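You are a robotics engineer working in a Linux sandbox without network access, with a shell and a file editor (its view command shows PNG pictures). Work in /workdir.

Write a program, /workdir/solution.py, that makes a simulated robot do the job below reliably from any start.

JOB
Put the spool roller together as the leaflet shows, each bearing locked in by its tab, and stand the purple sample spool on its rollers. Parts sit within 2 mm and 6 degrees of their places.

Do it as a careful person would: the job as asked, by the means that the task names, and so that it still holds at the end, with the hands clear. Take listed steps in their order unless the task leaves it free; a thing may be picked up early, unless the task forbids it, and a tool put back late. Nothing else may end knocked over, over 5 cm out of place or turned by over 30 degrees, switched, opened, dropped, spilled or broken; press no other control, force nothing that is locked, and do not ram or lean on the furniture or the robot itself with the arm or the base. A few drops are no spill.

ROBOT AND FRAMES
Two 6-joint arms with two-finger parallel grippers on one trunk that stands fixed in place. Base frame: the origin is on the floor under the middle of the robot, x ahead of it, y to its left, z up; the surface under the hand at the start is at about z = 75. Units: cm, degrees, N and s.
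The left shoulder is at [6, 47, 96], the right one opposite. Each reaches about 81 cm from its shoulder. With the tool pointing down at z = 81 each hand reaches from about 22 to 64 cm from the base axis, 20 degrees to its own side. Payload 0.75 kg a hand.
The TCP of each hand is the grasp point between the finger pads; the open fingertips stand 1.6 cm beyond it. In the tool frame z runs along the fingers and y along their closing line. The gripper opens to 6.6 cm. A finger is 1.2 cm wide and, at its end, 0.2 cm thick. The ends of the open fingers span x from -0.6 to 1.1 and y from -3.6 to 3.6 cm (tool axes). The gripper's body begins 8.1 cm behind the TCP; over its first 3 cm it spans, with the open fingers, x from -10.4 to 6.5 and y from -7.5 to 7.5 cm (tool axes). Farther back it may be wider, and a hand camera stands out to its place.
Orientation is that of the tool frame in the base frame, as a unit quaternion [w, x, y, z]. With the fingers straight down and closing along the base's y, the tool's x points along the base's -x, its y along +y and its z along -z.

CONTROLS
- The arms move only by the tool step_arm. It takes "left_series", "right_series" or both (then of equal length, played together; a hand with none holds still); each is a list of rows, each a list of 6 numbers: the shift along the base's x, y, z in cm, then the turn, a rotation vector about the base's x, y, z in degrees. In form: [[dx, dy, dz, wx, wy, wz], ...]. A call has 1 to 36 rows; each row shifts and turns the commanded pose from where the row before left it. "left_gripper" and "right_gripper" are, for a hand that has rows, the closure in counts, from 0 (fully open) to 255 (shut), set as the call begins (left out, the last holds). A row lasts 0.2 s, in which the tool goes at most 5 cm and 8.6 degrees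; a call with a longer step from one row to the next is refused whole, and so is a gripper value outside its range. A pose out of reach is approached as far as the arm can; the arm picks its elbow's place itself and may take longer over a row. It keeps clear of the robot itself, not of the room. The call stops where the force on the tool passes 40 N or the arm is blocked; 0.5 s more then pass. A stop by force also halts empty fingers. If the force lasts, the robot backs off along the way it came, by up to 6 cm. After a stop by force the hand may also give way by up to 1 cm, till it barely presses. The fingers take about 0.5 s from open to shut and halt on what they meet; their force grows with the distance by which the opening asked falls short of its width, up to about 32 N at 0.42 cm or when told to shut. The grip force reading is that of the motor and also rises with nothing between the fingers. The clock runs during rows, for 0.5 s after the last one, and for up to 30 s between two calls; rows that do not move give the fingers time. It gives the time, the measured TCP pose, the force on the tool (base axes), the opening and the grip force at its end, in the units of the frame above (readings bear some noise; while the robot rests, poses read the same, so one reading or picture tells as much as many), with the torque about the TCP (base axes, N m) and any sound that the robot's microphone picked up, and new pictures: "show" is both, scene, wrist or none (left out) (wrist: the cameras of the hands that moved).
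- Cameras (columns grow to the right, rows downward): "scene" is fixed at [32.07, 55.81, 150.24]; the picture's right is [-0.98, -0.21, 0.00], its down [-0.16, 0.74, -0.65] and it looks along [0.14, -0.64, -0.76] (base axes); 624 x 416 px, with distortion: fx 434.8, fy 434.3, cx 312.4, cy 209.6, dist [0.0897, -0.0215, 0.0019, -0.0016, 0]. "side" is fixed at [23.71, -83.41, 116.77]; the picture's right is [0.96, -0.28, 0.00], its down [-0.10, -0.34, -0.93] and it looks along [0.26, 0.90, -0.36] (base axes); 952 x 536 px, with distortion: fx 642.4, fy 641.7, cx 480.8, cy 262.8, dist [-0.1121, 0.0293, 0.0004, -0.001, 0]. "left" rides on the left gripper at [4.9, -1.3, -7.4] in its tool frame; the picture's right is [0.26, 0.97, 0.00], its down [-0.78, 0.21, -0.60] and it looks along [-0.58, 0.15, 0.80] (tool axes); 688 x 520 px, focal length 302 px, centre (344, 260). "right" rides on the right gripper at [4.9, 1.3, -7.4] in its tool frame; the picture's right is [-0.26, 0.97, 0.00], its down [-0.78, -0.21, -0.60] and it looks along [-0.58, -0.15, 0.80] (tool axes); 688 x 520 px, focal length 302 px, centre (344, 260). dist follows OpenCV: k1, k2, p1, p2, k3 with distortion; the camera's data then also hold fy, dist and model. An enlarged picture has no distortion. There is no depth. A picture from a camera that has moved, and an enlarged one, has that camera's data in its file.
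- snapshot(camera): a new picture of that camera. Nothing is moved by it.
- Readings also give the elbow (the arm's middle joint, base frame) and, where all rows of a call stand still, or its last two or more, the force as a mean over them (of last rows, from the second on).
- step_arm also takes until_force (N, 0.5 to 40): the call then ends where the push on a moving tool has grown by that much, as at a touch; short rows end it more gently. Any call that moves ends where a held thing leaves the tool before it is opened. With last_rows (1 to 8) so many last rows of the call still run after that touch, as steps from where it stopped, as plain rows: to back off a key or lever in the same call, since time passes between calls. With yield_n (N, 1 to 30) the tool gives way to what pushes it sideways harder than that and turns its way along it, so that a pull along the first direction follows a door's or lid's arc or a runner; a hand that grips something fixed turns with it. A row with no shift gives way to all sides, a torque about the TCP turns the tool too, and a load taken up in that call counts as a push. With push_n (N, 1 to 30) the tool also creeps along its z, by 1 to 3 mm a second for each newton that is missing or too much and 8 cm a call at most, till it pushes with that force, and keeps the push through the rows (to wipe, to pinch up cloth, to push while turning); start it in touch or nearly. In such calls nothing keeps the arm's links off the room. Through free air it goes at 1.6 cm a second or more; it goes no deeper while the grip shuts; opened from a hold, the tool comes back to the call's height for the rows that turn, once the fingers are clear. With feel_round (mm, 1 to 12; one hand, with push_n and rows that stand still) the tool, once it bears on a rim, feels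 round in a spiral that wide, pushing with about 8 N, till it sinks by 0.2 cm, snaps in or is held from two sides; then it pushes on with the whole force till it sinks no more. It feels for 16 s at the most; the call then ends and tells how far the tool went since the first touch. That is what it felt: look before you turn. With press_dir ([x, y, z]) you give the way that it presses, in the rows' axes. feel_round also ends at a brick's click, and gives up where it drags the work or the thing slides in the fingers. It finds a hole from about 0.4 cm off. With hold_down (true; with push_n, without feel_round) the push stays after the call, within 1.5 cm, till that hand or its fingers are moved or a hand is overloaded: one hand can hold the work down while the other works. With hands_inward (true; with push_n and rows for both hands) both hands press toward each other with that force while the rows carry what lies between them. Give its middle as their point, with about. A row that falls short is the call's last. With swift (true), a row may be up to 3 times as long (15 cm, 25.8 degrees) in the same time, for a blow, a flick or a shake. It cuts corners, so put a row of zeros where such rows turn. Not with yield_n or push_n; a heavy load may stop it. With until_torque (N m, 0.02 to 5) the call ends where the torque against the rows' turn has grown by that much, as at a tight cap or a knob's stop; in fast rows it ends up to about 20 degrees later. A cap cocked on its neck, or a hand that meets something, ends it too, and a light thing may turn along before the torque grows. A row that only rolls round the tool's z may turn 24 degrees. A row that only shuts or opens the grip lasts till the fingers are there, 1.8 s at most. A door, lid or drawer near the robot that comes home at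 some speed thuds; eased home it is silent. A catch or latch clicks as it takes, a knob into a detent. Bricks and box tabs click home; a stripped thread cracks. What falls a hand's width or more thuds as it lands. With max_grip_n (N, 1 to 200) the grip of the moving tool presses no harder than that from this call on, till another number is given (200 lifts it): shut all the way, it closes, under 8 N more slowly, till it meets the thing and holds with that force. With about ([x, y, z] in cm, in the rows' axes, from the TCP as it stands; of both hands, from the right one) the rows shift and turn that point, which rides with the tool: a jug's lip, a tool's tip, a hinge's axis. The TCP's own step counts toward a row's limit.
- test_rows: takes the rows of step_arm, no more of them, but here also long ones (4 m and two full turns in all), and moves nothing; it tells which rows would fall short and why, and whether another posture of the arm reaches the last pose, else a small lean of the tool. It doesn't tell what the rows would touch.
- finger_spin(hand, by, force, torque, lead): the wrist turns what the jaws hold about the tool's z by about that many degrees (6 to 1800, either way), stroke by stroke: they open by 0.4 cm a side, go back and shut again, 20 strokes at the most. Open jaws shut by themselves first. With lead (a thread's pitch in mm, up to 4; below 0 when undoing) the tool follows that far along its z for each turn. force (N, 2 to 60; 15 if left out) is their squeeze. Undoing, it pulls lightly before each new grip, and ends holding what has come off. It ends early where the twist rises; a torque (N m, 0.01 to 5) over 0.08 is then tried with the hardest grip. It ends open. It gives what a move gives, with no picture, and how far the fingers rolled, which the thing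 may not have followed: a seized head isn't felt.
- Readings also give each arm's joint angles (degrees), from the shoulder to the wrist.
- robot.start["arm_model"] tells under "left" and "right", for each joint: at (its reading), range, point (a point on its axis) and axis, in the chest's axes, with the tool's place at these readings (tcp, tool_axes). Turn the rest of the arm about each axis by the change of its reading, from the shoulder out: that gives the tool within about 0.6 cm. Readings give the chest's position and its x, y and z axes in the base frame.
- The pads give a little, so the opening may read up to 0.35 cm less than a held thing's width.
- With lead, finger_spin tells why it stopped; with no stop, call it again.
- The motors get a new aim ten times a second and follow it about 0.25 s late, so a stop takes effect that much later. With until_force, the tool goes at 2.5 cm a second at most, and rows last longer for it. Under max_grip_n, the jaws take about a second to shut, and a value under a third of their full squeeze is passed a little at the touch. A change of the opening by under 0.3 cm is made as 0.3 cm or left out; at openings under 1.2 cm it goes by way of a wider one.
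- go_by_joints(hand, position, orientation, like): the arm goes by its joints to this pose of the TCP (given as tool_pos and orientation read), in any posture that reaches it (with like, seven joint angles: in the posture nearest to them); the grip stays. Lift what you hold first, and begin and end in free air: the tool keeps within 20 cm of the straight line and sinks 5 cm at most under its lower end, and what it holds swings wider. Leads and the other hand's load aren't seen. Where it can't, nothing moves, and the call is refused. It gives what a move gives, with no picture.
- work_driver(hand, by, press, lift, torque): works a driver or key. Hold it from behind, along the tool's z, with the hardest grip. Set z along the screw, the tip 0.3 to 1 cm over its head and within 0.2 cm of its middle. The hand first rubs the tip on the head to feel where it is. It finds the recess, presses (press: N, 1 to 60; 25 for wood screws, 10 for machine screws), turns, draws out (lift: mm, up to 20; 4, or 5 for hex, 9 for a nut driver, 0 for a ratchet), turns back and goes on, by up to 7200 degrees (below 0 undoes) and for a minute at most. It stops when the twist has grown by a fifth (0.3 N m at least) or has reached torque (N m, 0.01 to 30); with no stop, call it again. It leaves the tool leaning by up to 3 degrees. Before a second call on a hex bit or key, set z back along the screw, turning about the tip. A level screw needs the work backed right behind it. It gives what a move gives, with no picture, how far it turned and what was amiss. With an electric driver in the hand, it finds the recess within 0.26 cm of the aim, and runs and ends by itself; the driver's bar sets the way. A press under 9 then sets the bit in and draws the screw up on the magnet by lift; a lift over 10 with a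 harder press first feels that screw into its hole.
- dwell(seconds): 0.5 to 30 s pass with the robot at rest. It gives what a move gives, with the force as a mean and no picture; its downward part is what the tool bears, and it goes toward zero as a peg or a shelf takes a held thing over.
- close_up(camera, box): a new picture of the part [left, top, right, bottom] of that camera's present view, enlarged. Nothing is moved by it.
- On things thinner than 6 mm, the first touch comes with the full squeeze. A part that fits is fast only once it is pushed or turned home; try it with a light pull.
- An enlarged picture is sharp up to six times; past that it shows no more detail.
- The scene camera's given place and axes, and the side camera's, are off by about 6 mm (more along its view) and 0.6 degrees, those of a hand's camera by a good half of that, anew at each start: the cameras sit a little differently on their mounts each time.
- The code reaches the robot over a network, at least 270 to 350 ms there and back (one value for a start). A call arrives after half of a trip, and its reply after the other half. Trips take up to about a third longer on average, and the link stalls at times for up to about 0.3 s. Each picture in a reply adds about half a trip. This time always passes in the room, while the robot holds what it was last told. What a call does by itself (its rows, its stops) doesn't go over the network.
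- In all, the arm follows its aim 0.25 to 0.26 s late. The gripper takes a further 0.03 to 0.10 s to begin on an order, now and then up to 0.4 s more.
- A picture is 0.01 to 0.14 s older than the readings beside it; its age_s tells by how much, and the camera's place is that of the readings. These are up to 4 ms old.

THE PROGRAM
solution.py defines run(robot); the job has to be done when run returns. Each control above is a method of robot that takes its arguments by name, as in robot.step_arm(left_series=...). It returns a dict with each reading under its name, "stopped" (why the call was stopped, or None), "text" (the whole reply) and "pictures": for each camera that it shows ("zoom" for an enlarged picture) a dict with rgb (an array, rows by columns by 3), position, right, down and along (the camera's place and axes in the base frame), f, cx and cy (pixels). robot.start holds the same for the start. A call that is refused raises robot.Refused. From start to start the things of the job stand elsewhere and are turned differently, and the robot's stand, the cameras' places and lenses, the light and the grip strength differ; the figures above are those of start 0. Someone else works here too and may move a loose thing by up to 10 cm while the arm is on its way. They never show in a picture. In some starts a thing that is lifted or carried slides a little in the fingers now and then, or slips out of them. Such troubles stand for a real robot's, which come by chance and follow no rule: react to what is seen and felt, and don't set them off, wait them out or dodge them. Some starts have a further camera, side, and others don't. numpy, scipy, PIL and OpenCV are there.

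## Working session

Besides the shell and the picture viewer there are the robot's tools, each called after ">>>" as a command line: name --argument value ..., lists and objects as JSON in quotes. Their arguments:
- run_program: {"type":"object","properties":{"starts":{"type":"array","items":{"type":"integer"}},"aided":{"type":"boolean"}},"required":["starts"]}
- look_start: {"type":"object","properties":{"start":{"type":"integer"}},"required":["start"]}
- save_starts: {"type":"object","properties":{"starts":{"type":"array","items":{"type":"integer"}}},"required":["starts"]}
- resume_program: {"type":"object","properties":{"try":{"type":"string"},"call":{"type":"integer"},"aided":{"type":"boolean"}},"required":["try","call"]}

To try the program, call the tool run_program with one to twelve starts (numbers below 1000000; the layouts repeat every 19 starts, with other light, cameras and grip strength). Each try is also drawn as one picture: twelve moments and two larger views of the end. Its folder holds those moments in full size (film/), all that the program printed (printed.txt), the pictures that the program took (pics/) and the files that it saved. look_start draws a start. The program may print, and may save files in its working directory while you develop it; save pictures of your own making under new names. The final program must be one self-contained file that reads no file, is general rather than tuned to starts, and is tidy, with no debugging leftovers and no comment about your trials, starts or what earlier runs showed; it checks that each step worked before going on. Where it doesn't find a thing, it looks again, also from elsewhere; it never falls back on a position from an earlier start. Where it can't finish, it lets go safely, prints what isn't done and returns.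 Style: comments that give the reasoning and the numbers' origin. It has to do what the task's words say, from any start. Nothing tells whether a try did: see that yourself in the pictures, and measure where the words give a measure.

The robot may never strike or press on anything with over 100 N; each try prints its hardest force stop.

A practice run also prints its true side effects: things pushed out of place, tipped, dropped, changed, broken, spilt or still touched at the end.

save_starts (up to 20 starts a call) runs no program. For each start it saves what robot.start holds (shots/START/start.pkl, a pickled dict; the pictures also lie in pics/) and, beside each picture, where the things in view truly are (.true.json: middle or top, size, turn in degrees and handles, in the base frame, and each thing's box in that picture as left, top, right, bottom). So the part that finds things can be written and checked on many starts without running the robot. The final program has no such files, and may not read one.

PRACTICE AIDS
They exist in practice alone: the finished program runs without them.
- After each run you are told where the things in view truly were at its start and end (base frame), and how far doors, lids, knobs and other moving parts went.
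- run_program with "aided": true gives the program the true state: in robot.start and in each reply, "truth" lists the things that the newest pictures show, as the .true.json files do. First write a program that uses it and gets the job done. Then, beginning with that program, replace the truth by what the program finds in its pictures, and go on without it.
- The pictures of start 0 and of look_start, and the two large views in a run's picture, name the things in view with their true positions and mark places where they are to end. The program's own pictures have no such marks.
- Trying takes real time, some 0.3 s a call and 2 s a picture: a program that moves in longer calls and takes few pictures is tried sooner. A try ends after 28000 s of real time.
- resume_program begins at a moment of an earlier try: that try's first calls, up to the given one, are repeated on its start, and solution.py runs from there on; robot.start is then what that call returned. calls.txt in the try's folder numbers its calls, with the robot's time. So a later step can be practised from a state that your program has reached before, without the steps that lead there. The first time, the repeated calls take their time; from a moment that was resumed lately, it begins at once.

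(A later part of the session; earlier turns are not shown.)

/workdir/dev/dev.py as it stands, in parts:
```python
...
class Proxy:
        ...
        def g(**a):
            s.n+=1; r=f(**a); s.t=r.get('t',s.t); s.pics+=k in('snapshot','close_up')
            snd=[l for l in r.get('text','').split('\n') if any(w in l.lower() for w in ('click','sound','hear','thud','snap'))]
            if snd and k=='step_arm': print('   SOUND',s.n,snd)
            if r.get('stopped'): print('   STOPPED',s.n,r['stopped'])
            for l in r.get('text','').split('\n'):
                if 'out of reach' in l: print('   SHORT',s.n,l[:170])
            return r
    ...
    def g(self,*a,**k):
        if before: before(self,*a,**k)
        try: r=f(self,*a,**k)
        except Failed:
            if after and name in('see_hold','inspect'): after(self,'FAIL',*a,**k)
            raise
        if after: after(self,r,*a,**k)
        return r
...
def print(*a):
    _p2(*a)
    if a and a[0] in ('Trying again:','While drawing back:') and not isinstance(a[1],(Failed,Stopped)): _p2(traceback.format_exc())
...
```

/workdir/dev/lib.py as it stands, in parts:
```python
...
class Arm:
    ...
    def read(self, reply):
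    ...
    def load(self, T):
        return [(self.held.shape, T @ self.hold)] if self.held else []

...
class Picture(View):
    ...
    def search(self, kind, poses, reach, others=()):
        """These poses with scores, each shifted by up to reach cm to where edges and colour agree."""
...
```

```bash
cd /workdir/runs; cat > /tmp/cr2.py <<'EOF'
import glob,re,sys,numpy as np
nums=lambda s: [np.array([float(x) for x in g.split()]) for g in re.findall(r'\[(.*?)\]',s)]
rows=[]
for d in sorted(sum((glob.glob('/workdir/runs/'+a+'*') for a in sys.argv[1:]),[])):
    L=open(d+'/log.txt').read().split('\n'); st=None
    for i,l in enumerate(L):
        if l.startswith('  hold'): H=nums(l); lean=int(re.search(r'lean (\d+)',l).group(1))
        if l.startswith('  assembly'): A=nums(l)[0]; Az=float(re.search(r' z (\S+)',l).group(1))
        if l.startswith('  took'): M=nums(l)[0]
        if l.startswith('  cradle'): st=dict(run=d[-12:],n=0,H=H[0],raw=H[1],lean=lean,call=l.split()[1],A1=A,z1=Az,M=M)
        elif st and l.startswith('     lean'): st['r']=nums(l)[0]; st['n']+=1
        elif st and l.startswith('Trying'): st=None
        elif st and l.startswith('  sits'):
            w=l.split(); st.update(arm=w[2],ok=w[4]=='True',s=nums(l)[0],A2=A,z2=Az); rows.append(st); st=None
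for arm in('left','right'):
    R=[r for r in rows if r['arm']==arm and r['ok'] and abs(r['lean']-25)<4]
    dy=np.array([r['s'][1]-r['r'][1] for r in R])
    print(arm,len(R),dy.std())
    for k in('H','raw','A1','A2','r','s','M'):
        F=np.array([r[k] for r in R]); print('  ',k,'corr',np.round([np.corrcoef(F[:,j],dy)[0,1] if F[:,j].std()>0 else 0 for j in range(6)],2),'mean',np.round(F.mean(0),2),'sd',np.round(F.std(0),2))
    for k in('z1','z2','n'): print('  ',k,np.round(np.corrcoef([r[k] for r in R],dy)[0,1],2))
import collections
by=collections.defaultdict(list)
for r in rows:
    if r['arm']=='right': by[r['run']].append('%.2f(%.2f)'%(r['s'][1]-r['r'][1],r['raw'][1]) if r['ok'] else 'FALL(%.2f)'%r['raw'][1])
print('; '.join(k[-3:]+' '+' '.join(v) for k,v in by.items()))
EOF
python3 /tmp/cr2.py 028 034 037 040 042
```

```text
left 110 0.04506936802179833
   H corr [ 0.11  0.23  0.04 -0.12  0.12 -0.09] mean [-0.03  0.01  0.02 -0.18  0.47 -0.35] sd [0.04 0.01 0.04 0.1  0.37 0.19]
   raw corr [ 0.1   0.23 -0.03 -0.08  0.02 -0.07] mean [-0.05  0.02  0.06 -0.2   0.54 -0.36] sd [0.05 0.01 0.04 0.1  0.86 0.19]
   A1 corr [ 0.01 -0.02 -0.1   0.13 -0.04  0.16] mean [ 0.01 -0.04 -0.    0.06 -0.04 -0.15] sd [0.06 0.06 0.02 0.34 0.22 0.31]
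   A2 corr [ 0.04 -0.29  0.21 -0.12 -0.1  -0.05] mean [-0.   -0.02  0.01 -0.12  0.   -0.05] sd [0.08 0.03 0.01 0.11 0.06 0.18]
   r corr [-0.11 -0.18 -0.05 -0.04  0.11 -0.13] mean [-0.    0.02 -0.01 -0.03 -0.03 -0.01] sd [0.05 0.05 0.06 0.14 0.14 0.19]
   s corr [-0.11  0.58  0.25  0.    0.   -0.01] mean [-0.    0.06 -0.02 -0.43  0.   -0.16] sd [0.01 0.06 0.02 0.22 0.   0.53]
   M corr [ 0.05 -0.07 -0.06  0.08  0.    0.07] mean [ 0.   -0.01  0.    0.    0.    0.  ] sd [0.   0.05 0.05 0.14 0.   0.  ]
   z1 -0.09
   z2 0.11
   n 0.21
right 115 0.11212219906704242
   H corr [ 0.28 -0.64 -0.07  0.43  0.07  0.27] mean [-0.02 -0.    0.03  0.16  0.5   0.35] sd [0.09 0.03 0.06 0.16 0.72 0.24]
   raw corr [ 0.3  -0.61 -0.35  0.32  0.03  0.18] mean [-0.05 -0.01  0.07  0.18  0.64  0.36] sd [0.11 0.03 0.06 0.19 1.33 0.3 ]
   A1 corr [-0.38  0.06 -0.23  0.11 -0.14 -0.12] mean [-0.01  0.02 -0.   -0.01  0.07  0.06] sd [0.07 0.06 0.02 0.26 0.27 0.36]
   A2 corr [ 0.11  0.25  0.22  0.11 -0.21 -0.1 ] mean [0.02 0.03 0.01 0.1  0.03 0.21] sd [0.19 0.06 0.01 0.16 0.07 0.44]
   r corr [-0.12 -0.11  0.05 -0.11  0.13 -0.13] mean [ 0.02  0.02  0.   -0.04  0.03  0.03] sd [0.07 0.06 0.05 0.14 0.17 0.19]
   s corr [ 0.25  0.89 -0.4   0.44  0.    0.06] mean [ 0.    0.05 -0.02 -0.23  0.   -0.21] sd [0.01 0.12 0.03 0.25 0.   0.66]
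   M corr [0.08 0.09 0.01 0.19 0.   0.09] mean [ 0.   -0.01 -0.01 -0.02  0.    0.  ] sd [0.   0.06 0.07 0.16 0.   0.01]
   z1 -0.16
   z2 -0.04
   n 0.05
100 -0.04(0.00) -0.05(-0.02); 101 0.25(-0.05) 0.36(-0.05); 102 0.19(-0.03) 0.15(-0.03); 103 0.05(-0.03) 0.10(-0.00); 104 FALL(-0.05) 0.18(-0.06) -0.01(-0.07); 105 0.02(-0.04) 0.10(-0.04); 106 -0.04(-0.01) -0.09(-0.01); 107 -0.14(0.01) 0.13(0.00); 108 0.02(0.04) 0.02(0.03); 109 0.01(0.00) -0.14(0.00); 110 FALL(-0.04) 0.11(-0.03) 0.02(-0.04); 111 -0.19(0.04) -0.06(0.04); 112 0.17(-0.05) 0.09(-0.04); 113 0.11(-0.00) 0.00(-0.01); 114 -0.15(-0.01) -0.04(-0.01); 115 -0.11(0.01) -0.11(0.01); 116 0.03(0.03) -0.03(0.03); 117 0.10(-0.01) -0.07(-0.02); 118 0.01(-0.01) 0.03(-0.01); 119 0.16(-0.04) 0.00(-0.04) 0.11(-0.03); 123 0.05(0.03) -0.05(-0.02); 128 -0.06(0.01) -0.05(0.02); 122 0.09(-0.01) -0.09(-0.01); 124 0.21(0.03) 0.04(0.03); 125 0.06(-0.01) 0.06(-0.02); 126 -0.03(0.01) -0.04(0.02); 129 0.05(-0.05) -0.13(-0.04) -0.02(-0.04); 130 0.25(-0.06) 0.21(-0.06); 131 -0.09(0.04) 0.02(0.04); 132 0.15(-0.03) 0.20(-0.04); 133 -0.06(0.05) -0.09(0.05); 134 0.18(-0.03) 0.15(-0.03); 135 0.09(-0.03) 0.09(-0.03); 136 -0.03(-0.00) -0.01(-0.00); 137 -0.13(0.03) -0.12(0.02); 138 -0.10(0.02) 0.22(0.02) 0.03(0.02); 139 0.03(0.01) -0.06(0.02); 140 0.02(0.03) -0.13(0.03); 141 0.12(-0.04) 0.05(-0.03); 142 0.20(-0.06) 0.23(-0.06); 143 0.07(-0.05) 0.06(-0.05); 144 0.06(-0.04) 0.19(-0.05); 145 0.03(-0.02) 0.04(-0.03); 146 0.14(-0.00) 0.08(-0.01); 147 0.12(-0.06) 0.16(-0.05); 148 -0.01(0.02) -0.02(0.03); 149 -0.21(0.03) -0.23(0.03); 150 -0.05(0.04) 0.04(0.05); 151 -0.08(0.05) -0.05(0.04); 152 FALL(-0.05) 0.15(-0.05); 153 0.19(-0.07) FALL(-0.06) 0.04(-0.06); 154 0.16(-0.04) 0.18(-0.03); 155 0.01(0.03) -0.04(0.02); 156 -0.02(-0.03) 0.05(0.01); 157 0.19(-0.06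) -0.01(-0.06) 0.00(-0.04); 158 -0.08(0.02) -0.06(0.02); 159 -0.08(-0.02) 0.02(-0.02)
```

```bash
cd /workdir/runs; for r in 042_start152 042_start149 042_start156; do echo $r; grep "  cal " $r/log.txt | awk '{printf "%s/%s:%s ",substr($2,1,1),$3,$5}'; echo; done; cat ../dev/src/60_calib.py; python3 - <<'EOF'
import pickle,glob,numpy as np
np.set_printoptions(precision=2,suppress=True,linewidth=200)
for r in ['042_start152','042_start153','042_start154','040_start142','042_start149','042_start151','042_start150','040_start136']:
    f=sorted(glob.glob(f'/workdir/runs/{r}/cp_*.pkl'),key=lambda s:int(s.split('_')[-1][:-4]))[-1]
    d=pickle.load(open(f,'rb')); print(r,d['arms'][0]['errors'][12:],d['arms'][1]['errors'][12:])
EOF
```

```text
042_start152
l/0:0.1 l/0:0.2 l/0:0.2 l/0:0.4 l/0:0.9 l/0:0.5 l/None:0.6 l/0:1.0 l/0:1.2 l/None:0.6 r/1:0.0 r/1:0.2 r/1:0.1 r/1:0.4 r/1:0.2 r/1:0.8 r/None:1.6 r/1:1.1 r/1:1.2 r/None:1.2 r/0:0.2 r/0:0.4 l/1:0.3 l/1:0.9 
042_start149
l/0:0.1 l/0:0.2 l/0:0.1 l/0:0.6 l/0:0.7 l/0:0.9 l/None:0.8 l/0:0.7 l/0:0.6 l/None:0.5 r/1:0.0 r/1:0.1 r/1:0.1 r/1:0.8 r/1:0.7 r/1:0.5 r/None:3.6 r/1:0.7 r/1:1.5 r/None:2.0 r/0:0.3 r/0:0.5 l/1:1.0 l/1:0.4 
042_start156
l/0:0.0 l/0:0.1 l/0:0.4 l/0:0.3 l/0:0.5 l/0:0.6 l/None:0.6 l/0:0.5 l/0:0.4 l/None:0.4 r/1:0.0 r/1:0.2 r/1:0.3 r/1:0.5 r/1:0.6 r/1:0.4 r/None:1.0 r/1:1.2 r/1:1.7 r/None:1.1 r/0:0.2 r/0:0.4 l/1:0.4 l/1:0.2 
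# -------------------------------------------------------------------------------------- Calibration

# How large each of Arm.errors is likely to be. The robot's description gives the totals: the hand is
# off by some millimetres and 2 to 6 degrees, and its camera by a good 3 mm and 0.3 degrees.
ERROR_SIGMAS = np.array([1.5, 1, 1, 2.5, 2.5, 2, 0.6, 0.6, 1.0, 0.4, 0.4, 0.4, 0.25, 0.25, 0.3, 0.4, 0.4, 0.4])


def swing(axes, points, place):
    """The nudges, as columns, that a degree about each of these axes gives to a thing at place."""
    return np.vstack([np.cross(axes, place - points).T * RAD, np.transpose(axes)])


class Calibration:
    """Finds both arms' errors from many views of things that stand still (least squares)."""

    def __init__(self, arms):
        self.arms = arms
        self.marks, self.views = [], []

    def add_mark(self, T):
        """Note a thing whose height and tilt are known, as it rests on a floor; gives its number."""
        # Its pose as now reckoned, and as first seen.
        self.marks.append([T, T])
        return len(self.marks) - 1

    def add_view(self, arm, mark, camera, T, info, slack):
        """Note a fit, good to the covariance slack at best; mark None stands for the arm's own fingers."""
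        back = np.kron(np.eye(2), camera[:3, :3])
        self.views.append((arm, arm.q.copy(), mark, inv(camera) @ T, back.T @ blurred(info, slack) @ back))

    def solve(self):
        """Bring errors and marks into line with all views; gives each view's misfit, in deviations."""
        # A mark may be anywhere on its floor, but hardly above it or tilted.
        sigmas = np.r_[ERROR_SIGMAS, ERROR_SIGMAS, [9, 9, 0.03, 0.4, 0.4, 20] * len(self.marks)]
        for _ in range(4):
            off = np.concatenate([arm.errors for arm in self.arms] + [apart(*mark) for mark in self.marks])
            A, b, misfits = np.diag(sigmas ** -2.0), -off / sigmas ** 2, []
            for arm, q, mark, seen, info in self.views:
                tool, axes, points = arm.links(q + arm.errors[:6])
                tool = arm.foot @ tool
                camera = tool @ arm.mount
                # J: how each unknown moves the thing as seen, against where it belongs.
                T, J = camera @ seen, np.zeros((6, len(sigmas)))
                mine = J[:, 18 * self.arms.index(arm):]
                mine[:3, 12:15] = tool[:3, :3]
                mine[:, 15:18] = swing(tool[:3, :3].T, camera[:3, 3], T[:3, 3])
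                if mark is not None:
                    mine[:, :6] = swing(axes, points, T[:3, 3])
                    mine[:3, 6:9] = np.eye(3)
                    mine[:, 9:12] = swing(np.eye(3), arm.shoulder, T[:3, 3])
                    J[:, 36 + 6 * mark:42 + 6 * mark] = -np.eye(6)
                miss = apart(T, tool if mark is None else self.marks[mark][0])
                turn = np.kron(np.eye(2), camera[:3, :3])
                weight = turn @ info @ turn.T
                misfits.append(math.sqrt(max(0, miss @ weight @ miss) / 6))
                # A view that is off by much more than two deviations is a wrong fit, and counts less.
                weight = weight / (1 + (misfits[-1] / 2) ** 2)
                A += J.T @ weight @ J
                b -= J.T @ weight @ miss
            step = np.linalg.solve(A, b)
            for i, arm in enumerate(self.arms):
                arm.set_errors(arm.errors + step[18 * i:18 * i + 18])
            for mark, move in zip(self.marks, step[36:].reshape(-1, 6)):
                mark[0] = nudge(mark[0], move)
        return np.array(misfits)


042_start152 [-0.52  0.2   0.54 -0.04 -0.08  0.23] [-0.15  0.34  0.19 -0.11  0.03 -0.07]
042_start153 [-0.13 -0.11 -0.14 -0.19  0.05  0.23] [ 0.2   0.3   0.32  0.39 -0.4  -0.06]
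042_start154 [-0.42  0.   -0.36 -0.04  0.33  0.01] [-0.27  0.3   1.09  0.27  0.02 -0.  ]
040_start142 [ 0.28 -0.07 -0.33  0.15 -0.06  0.14] [ 0.17  0.11  0.42 -0.02 -0.08 -0.19]
042_start149 [-0.15  0.29  0.08  0.11 -0.21 -0.15] [ 0.31 -0.04 -0.22 -0.55  0.28 -0.3 ]
042_start151 [ 0.3  -0.14 -0.27  0.12  0.62  0.23] [-0.04  0.3  -0.29 -0.3   0.04 -0.11]
042_start150 [ 0.05 -0.   -0.52 -0.11  0.38 -0.01] [ 0.41  0.03 -0.5  -0.27 -0.19  0.14]
040_start136 [ 0.22 -0.17  0.1   0.08  0.21  0.24] [ 0.47 -0.2  -0.05  0.01 -0.21 -0.04]
```

```bash
cd /workdir/dev; sed -n 1,262p src/40_vision.py; cat ld.py
```

```text
# ----------------------------------------------------------------------------------------- Pictures
# Thresholds on colours and on the quality of a fit lie between the values that pictures of the
# parts give and those of their surroundings.

# What a fit may change after a search, whose steps are 12 degrees: all, or only what a floor leaves free.
LOOSE = spread([0.5, 0.5, 0.4, 6, 6, 6])
RESTING = spread([0.5, 0.5, 0.1, 0.1, 0.1, 6])
# The hues of frames, guide, tabs and spool in degrees, wide enough for the cameras' colour casts.
ORANGE, GREEN, BLUE, PURPLE = (4, 32), (100, 155), (205, 247), (247, 305)
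# The share of a model's edge points that a true fit lays on edges; a chance fit stays under 0.6.
SURE = 0.7


def camera_pose(raw):
    return pose(rotvec(np.array([raw['right'], raw['down'], raw['along']], float).T), raw['position'])


class View:
    """What a hand camera sees from a pose; f and centre are those of the picture, in pixels."""

    def __init__(self, camera, f=FOCAL, centre=VIEW / 2):
        self.camera, self.f, self.centre = camera, f, centre

    def project(self, points):
        p = carry(inv(self.camera), points)
        return p[..., :2] / np.maximum(p[..., 2:], 0.1) * self.f + self.centre

    def rays(self, pixels):
        flat = (np.asarray(pixels) - self.centre) / self.f
        return np.concatenate([flat, np.ones(flat.shape[:-1] + (1,))], -1) @ self.camera[:3, :3].T

    def on_level(self, pixels, z):
        """Where the rays of these pixels meet that height."""
        rays = self.rays(pixels)
        return self.camera[:3, 3] + rays * (z - self.camera[2, 3]) / np.minimum(rays[..., 2:], -1e-3)

    def scale(self, point):
        """Pixels a centimetre at that place."""
        return self.f / max(1.0, (point - self.camera[:3, 3]) @ self.camera[:3, 2])

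    def hidden(self, points, others):
        """Which points lie behind one of the others, a list of (shape, pose)."""
        hidden = np.zeros(len(points), bool)
        for shape, T in others:
            back = inv(T)
            hidden |= shape.hides(carry(back, self.camera[:3, 3]), carry(back, points))
        return hidden

    def outline(self, shape, T, others=(), most=2000):
        """The edge points in view, their pixels and the edges' normals in the picture."""
        points, tangents, outward = (a[::1 + len(a) // most] for a in shape.edges(carry(inv(T), self.camera[:3, 3])))
        # An edge is tested for hiding 0.3 mm outside the body, so that it does not hide itself.
        outside, ahead, points = (carry(T, p) for p in (points + 0.03 * outward, points + 1e-3 * tangents, points))
        pixels = self.project(points)
        along = self.project(ahead) - pixels
        # An edge that points at the camera has no direction to speak of.
        seen = np.linalg.norm(along, axis=1) > 0.25e-3 * self.scale(carry(T, shape.centre))
        seen &= (pixels > 3).all(1) & (pixels < VIEW - 4).all(1)
        seen[seen] = ~self.hidden(outside[seen], [(shape, T), *others])
        return points[seen], pixels[seen], unit(along[seen])[:, ::-1] * [-1, 1]

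    def in_view(self, shape, T, others):
        """The share of the shape's outline that is in the picture and not hidden by others."""
        points, _, outward = shape.edges(carry(inv(T), self.camera[:3, 3]))
        points = carry(T, (points + 0.03 * outward)[::3])
        points = points[~self.hidden(points, [(shape, T)])]
        pixels = self.project(points)
        share = np.mean((pixels > 3).all(1) & (pixels < VIEW - 4).all(1) & ~self.hidden(points, others))
        # Seen edge on, a bearing is a mirror between two lines; its face shows well from 25 degrees on.
        return share * min(1.0, self.facing(shape, T) / 0.42)

    def facing(self, shape, T):
        """The sine of the angle under which the shape's face is seen; 1 if it shows well from all sides."""
        return 1.0 if shape.face is None else abs(T[:3, :3] @ shape.face @ unit(T[:3, 3] - self.camera[:3, 3]))


class Picture(View):
    """A hand camera's picture, with the camera's true pose and the fingers in front of it."""

    def __init__(self, raw, camera, fingers):
        super().__init__(camera, raw['f'], np.array([raw['cx'], raw['cy']]))
        self.rgb, self.fingers = raw['rgb'], fingers
        # The root evens out the contrast of edges on dark and on bright things.
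        self.image = np.sqrt(self.rgb.astype(np.float32) + 4)

    def steps(self, pixels, normals, reach, kind):
        """Places and strengths of the colour steps along each normal, within reach pixels."""
        offsets = np.arange(-reach, reach + 1.0)
        lines = pixels[:, None] + offsets[:, None] * normals[:, None] - 0.5
        # Three lines side by side average out the grain, which is left with slopes under 0.07.
        along = (normals[:, ::-1] * [1, -1])[:, None]
        profile = sum(cv2.remap(self.image, (lines + k * along).astype(np.float32), None, cv2.INTER_LINEAR,
                                borderMode=cv2.BORDER_REPLICATE) for k in (-1.7, 0, 1.7)) / 3
        slope = np.linalg.norm(gaussian_filter1d(profile, 1.0, axis=1, order=1, mode='nearest'), axis=2)
        left, middle, right = slope[:, :-2], slope[:, 1:-1], slope[:, 2:]
        # A parabola through three slopes gives a step's place to a fraction of a pixel.
        exact = 0.5 * (left - right) / np.minimum(left - 2 * middle + right, -1e-6)
        peak = (middle > left) & (middle >= right) & (middle > 0.07)
        strengths = np.minimum(middle, 0.8) * peak
        if kind and kind.colour in (GREEN, BLUE):
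            # Where a small part's colour ends, it is the part's edge and not one behind it.
            inside = cv2.remap(self.colour(kind), lines.astype(np.float32), None, cv2.INTER_LINEAR)
            inside = np.pad(inside, ((0, 0), (2, 2)), 'edge')
            strengths *= 1 + 1.5 * np.abs(inside[:, 6:] - inside[:, :-6])
        return offsets[1:-1] + np.clip(exact, -0.5, 0.5), strengths

    def fit(self, shape, T, cov, others=(), reach=10.0, kind=None):
        """Lay the shape's edges on the picture's, with T and cov as what is known beforehand.

        Gives the pose, what the picture tells of it (an information matrix) and the share of
        the edge points that lie on an edge.
        """
        known, prior = T, np.linalg.inv(cov)
        info, share = np.zeros((6, 6)), 0.0
        # Each point takes the strongest step within a width that shrinks to the blur of an edge.
        for width in np.geomspace(reach, 1.2, 2 + round(2.5 * math.log(reach))):
            points, pixels, normals = self.outline(shape, T, others)
            if len(points) < 12:
                return T, np.zeros((6, 6)), 0.0
            # J: how far a nudge of the shape moves each point along its normal, in pixels.
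            p = carry(inv(self.camera), points)
            pull = np.c_[normals, -(normals * p[:, :2]).sum(1) / p[:, 2]] * self.f / p[:, 2:]
            pull = pull @ self.camera[:3, :3].T
            J = np.c_[pull, np.cross(points - T[:3, 3], pull) * RAD]
            places, strengths = self.steps(pixels, normals, int(2.5 * width) + 3, kind)
            off, step, rows = apart(T, known), np.zeros(6), np.arange(len(J))
            for _ in range(5):
                weights = strengths * np.exp(-0.5 * ((places - (J @ step)[:, None]) / width) ** 2)
                best = weights.argmax(1)
                weight, place = weights[rows, best] / width ** 2, places[rows, best]
                info = J.T @ (J * weight[:, None])
                step = np.linalg.solve(info + prior, J.T @ (weight * place) - prior @ off)
            T = nudge(T, step)
            share = np.mean((np.abs(place - J @ step) < 1.5) & (strengths[rows, best] > 0.1))
        return T, info, share

    @functools.lru_cache(8)
    def maps(self, kind, shrink):
        """How well the picture shows an edge in each of eight directions, and the kind's colour."""
        small = cv2.resize(self.image, None, fx=shrink, fy=shrink, interpolation=cv2.INTER_AREA)
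        dx, dy = (cv2.Sobel(small, cv2.CV_32F, a, 1 - a) / 8 for a in (1, 0))
        maps = []
        for turn in np.arange(8) * np.pi / 8:
            across = np.linalg.norm(dx * math.cos(turn) + dy * math.sin(turn), axis=2)
            along = np.linalg.norm(dx * math.sin(turn) - dy * math.cos(turn), axis=2)
            edge = np.clip((across - 1.2 * along) / 0.35, 0, 1)
            # Widened, as the poses searched are coarse; less the local mean, so that clutter scores nothing.
            maps.append(cv2.blur(cv2.dilate(edge, np.ones((3, 3))), (3, 3)) - 0.5 * cv2.blur(edge, (15, 15)))
        maps.append(cv2.resize(self.colour(kind), small.shape[1::-1], interpolation=cv2.INTER_AREA))
        return np.array(maps, np.float32)

    @functools.lru_cache(8)
    def colour(self, kind):
        """Where the picture has the colour of this kind of part, from 0 to 1."""
        smooth = cv2.blur(self.rgb, (3, 3))
        hue, saturation, value = cv2.split(cv2.cvtColor(smooth, cv2.COLOR_RGB2HSV_FULL).astype(np.float32))
        # Most of a picture is bench or tray, so its 85th percentile of brightness stands for the light.
        if kind.colour == 'black':
            return np.float32(value < 0.55 * np.percentile(value, 85))
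        if kind.colour == 'white':
            # The bench and the trays are yellowish, whatever the camera's colour cast.
            blue, bright = (smooth[..., 2] + 12.0) / (smooth[..., 1] + 12.0), value > 0.5 * np.percentile(value, 85)
            return np.float32(np.clip((blue - np.median(blue[bright])) / 0.05, 0, 1) * bright * (saturation < 90))
        if kind.colour == 'red':
            # A seal is so dark in the shade that only a lead of red over equal green and blue is left.
            red, green, blue = cv2.split(smooth.astype(np.float32))
            return np.clip((red - green - 1.5 * np.abs(green - blue) - 1) / (0.35 * red + 4), 0, 1)
        low, high = kind.colour
        hued = ((hue * 360 / 256 - low) % 360 < high - low) & (value > 20)
        if kind.colour == ORANGE:
            # The floor of the room is orange too, but paler; a frame is that pale only in bright glare.
            return np.float32(hued * np.clip((saturation - 150 + 0.7 * np.maximum(value - 175, 0)) / 40, 0, 1))
        # Glare pales a face, so a bright one needs less saturation.
        return np.float32(hued & (saturation > 110 - 0.25 * value))

    def spots(self, kind, T, others=()):
        """The pixels at which a part at T must show its colour; a face seen under 12 degrees shows none."""
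        points = carry(T, kind.spots if self.facing(kind.shape, T) > 0.2 else kind.spots[:0])
        pixels = self.project(points[~self.hidden(points, [*others] + [(kind.shape, T)] * kind.painted)])
        return pixels[((pixels > 0) & (pixels < VIEW - 1)).all(1)]

    def coloured(self, kind, T, others=(), unseen=0.0):
        """The share of those spots that have the colour, or unseen if they are hidden."""
        x, y = self.spots(kind, T, others).astype(int).T
        return self.colour(kind)[y, x].mean() if len(x) > 2 else unseen

    def spill(self, kind, T, others):
        """How much of a band 1.5 mm outside the part's silhouette has its colour too."""
        _, pixels, normals = self.outline(kind.shape, T, others, 300)
        width = max(3.0, 0.15 * self.scale(carry(T, kind.shape.centre)))
        band = np.vstack([pixels + width * normals, pixels - width * normals])
        band = band[((band > 0) & (band < VIEW - 1)).all(1)]
        alike = [(kind.shape, T), *self.fingers] + [body for body in others if body[0] is kind.shape]
        x, y = band[~self.hidden(self.camera[:3, 3] + 99 * self.rays(band), alike)].astype(int).T
        return self.colour(kind)[y, x].sum() / (len(x) + 1)

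    def steely(self, T, others):
        """Whether a bearing at T shows both steel rings: in green they are five times as bright as the seal."""
        face = 0.37 * np.sign(T[:3, 1] @ (self.camera[:3, 3] - T[:3, 3]))
        points = np.vstack([carry(T, lift('y', polygon(0, radius, 32), face)) for radius in (0.5, 0.76, 1.01)])
        x, y = np.clip(self.project(points), 0, VIEW - 1).astype(int).T
        inner, seal, outer = cv2.blur(self.rgb, (3, 3))[y, x, 1].reshape(3, -1) + 8.0
        seen = ~self.hidden(points, others).reshape(3, -1).any(0)
        return seen.any() and np.median((np.minimum(inner, outer) / seal)[seen]) > 2

    def merit(self, kind, fit, others):
        """How good a fit is: edges alone can't tell a face of a part from the whole of it."""
        T, _, share = fit
        return share + 0.3 * self.coloured(kind, T, others) - 0.5 * self.spill(kind, T, others)

    def search(self, kind, poses, reach, others=()):
        """These poses with scores, each shifted by up to reach cm to where edges and colour agree."""
        shape = kind.shape
        scale = self.scale(carry(poses[0], shape.centre))
        # Scales come in steps of a quarter, so that the maps of one serve several searches.
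        shrink = min(1.0, 1.25 ** round(math.log(kind.detail / scale, 1.25)))
        maps = self.maps(kind, shrink)
        r = math.ceil(reach * scale * shrink)
        limit = np.array(maps.shape[:0:-1]) - 1
        windows = np.lib.stride_tricks.sliding_window_view(np.pad(maps, ((0, 0), (r, r), (r, r))),
                                                           (2 * r + 1, 2 * r + 1), axis=(1, 2))
        found = []
        for T in poses:
            _, pixels, normals = self.outline(shape, T, others, 250)
            spots = self.spots(kind, T, others)
            if len(pixels) < 25:
                continue
            ways = np.round(np.arctan2(normals[:, 1], normals[:, 0]) / (np.pi / 8)).astype(int) % 8
            (x, y), (u, v) = (np.clip(p * shrink, 0, limit).astype(int).T for p in (pixels, spots))
            score = windows[ways, y, x].sum(0) / (len(x) + 8) + 0.5 * windows[8, v, u].sum(0) / (len(u) + 1)
            shift = (np.array(np.unravel_index(score.argmax(), score.shape)[::-1]) - r) / shrink
            middle = carry(T, shape.centre)
            found.append((score.max(), shifted(T, self.on_level(self.project(middle) + shift, middle[2]) - middle)))
        return sorted(found, key=lambda f: -f[0])

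    def candidates(self, kind):
        """The pixels at which such a part is likely: where its colour gathers."""
        height = TRAY_FLOOR + kind.height / 2
        scale = self.scale(self.on_level(self.centre, height))
        amount = cv2.GaussianBlur(self.colour(kind), (0, 0), min(25.0, 0.25 * kind.shape.radius * scale))
        pixels = []
        # The strongest first, and each blanks out a part's size round it; seals compete with many reddish specks.
        for _ in range(120):
            y, x = np.unravel_index(amount.argmax(), amount.shape)
            if amount[y, x] < kind.least_colour:
                break
            pixels.append(np.array([x, y]))
            size = kind.shape.radius * self.scale(self.on_level(pixels[-1], height))
            cv2.circle(amount, (int(x), int(y)), max(3, int(0.9 * size)), 0, -1)
        return pixels

    def best_fit(self, kind, starts, covs, others):
        """The best fit from several poses under each of covs; the first of those has the benefit of the doubt."""
        shape, fits = kind.shape, []
        for T, (rank, cov) in itertools.product(starts, enumerate(covs)):
            fit = self.fit(shape, T, cov, others, np.clip(0.3 * self.scale(carry(T, shape.centre)), 4, 14), kind)
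            fits.append((self.merit(kind, fit, others) - 0.05 * rank, fit))
        T, info, share = max(fits, key=lambda f: f[0])[1]
        # The model is good to 0.1 mm at best, and the size of a thing tells its distance only to 1 %.
        sight = np.r_[carry(T, shape.centre) - self.camera[:3, 3], 0, 0, 0]
        return T, blurred(info, spread([0.01] * 3 + [0.1] * 3) + np.outer(sight, sight) * 0.01 ** 2), share

import sys,json,glob; sys.path.insert(0,'/workdir/dev')
exec(open('/workdir/dev/lib.py').read()); exec(open('/workdir/dev/dbg.py').read())
_src=open('/workdir/dev/dev.py').read(); exec(_src[:_src.index('def wrap')])
START=pickle.load(open('/workdir/shots/0/start.pkl','rb'))
class R: start=START; n=0; Refused=KeyError
def load(run,cp): return restore(Job,R(),f'/workdir/runs/{run}/cp_{cp}.pkl')
def pic(arm,run,n,gap=None):
    p,=glob.glob(f'/workdir/runs/{run}/pics/{n}_*.json'); raw=json.load(open(p)); raw['rgb']=cv2.imread(p[:-4]+'png')[:,:,::-1].copy()
    arm.q=arm.solve(camera_pose(raw)@inv(arm.drawn_mount))
    if gap: arm.gap=gap
    return Picture(raw,arm.tool@arm.mount,arm.fingers()+arm.load(arm.tool))
def picno(run,n):
    k=sum(1 for l in open(f'/workdir/runs/{run}/calls.txt') if l.split()[0].isdigit() and int(l.split()[0])<=n and l.split()[-1] in('close_up','snapshot'))
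    return sorted((f.split('/')[-1].split('_')[0] for f in glob.glob(f'/workdir/runs/{run}/pics/*.json') if '/000_' not in f),key=int)[k-1]
```

```bash
cd /workdir/dev; ls; wc -l src/*; cat build.sh
```

```text
a1.py
a2.py
a3.py
astcmp.py
base.py
base_fit.pkl
bearing_fit.pkl
build.sh
cal.pkl
cmp.py
cp.py
dbg.py
dev.py
e.py
e1.py
e10.py
e11.py
e12.py
e13.py
e14.py
e15.py
e16.py
e17.py
e18.py
e19.py
e2.py
e20.py
e21.py
e22.py
e23.py
e24.py
e25.py
e26.py
e3.py
e4.py
e5.py
e6.py
e7.py
e8.py
e9.py
ed.py
fn.sh
frame_fit.pkl
full.py
geo.py
guide_fit.pkl
holds.pkl
ld.py
lib.py
lib_before.py
lint.py
log.txt
m_fing.py
m_frame.py
m_rest.py
mkhold.py
mont.py
off.py
olddev.py
quiet.py
rawof.py
roller_fit.pkl
shape.py
sm.py
spool_fit.pkl
src
src_bak1
src_bak10
src_bak11
src_bak2
src_bak3
src_bak4
src_bak5
src_bak6
src_bak7
src_bak8
src_bak9
t1.py
t10.py
t11.py
t12.py
t13.py
t14.py
t2.py
t20.py
t21.py
t22.py
t23.py
t24.py
t3.py
t4.py
t5.py
t6.py
t7.py
t8.py
t9.py
tab_fit.pkl
thold.py
truth.pkl
tsits.py
tsits2.py
tsits3.py
vh.py
x.py
   122 src/10_geo.py
   381 src/20_shapes.py
   266 src/30_arm.py
   279 src/40_vision.py
   140 src/50_kinds.py
    67 src/60_calib.py
   303 src/70_cell.py
   181 src/80_plan.py
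   201 src/85_hands.py
   580 src/90_job.py
  2520 total
#!/bin/sh
# usage: build.sh [dev tail files]
cd /workdir/dev; cat src/*.py > lib.py; cat lib.py "$@" > ../solution.py
```

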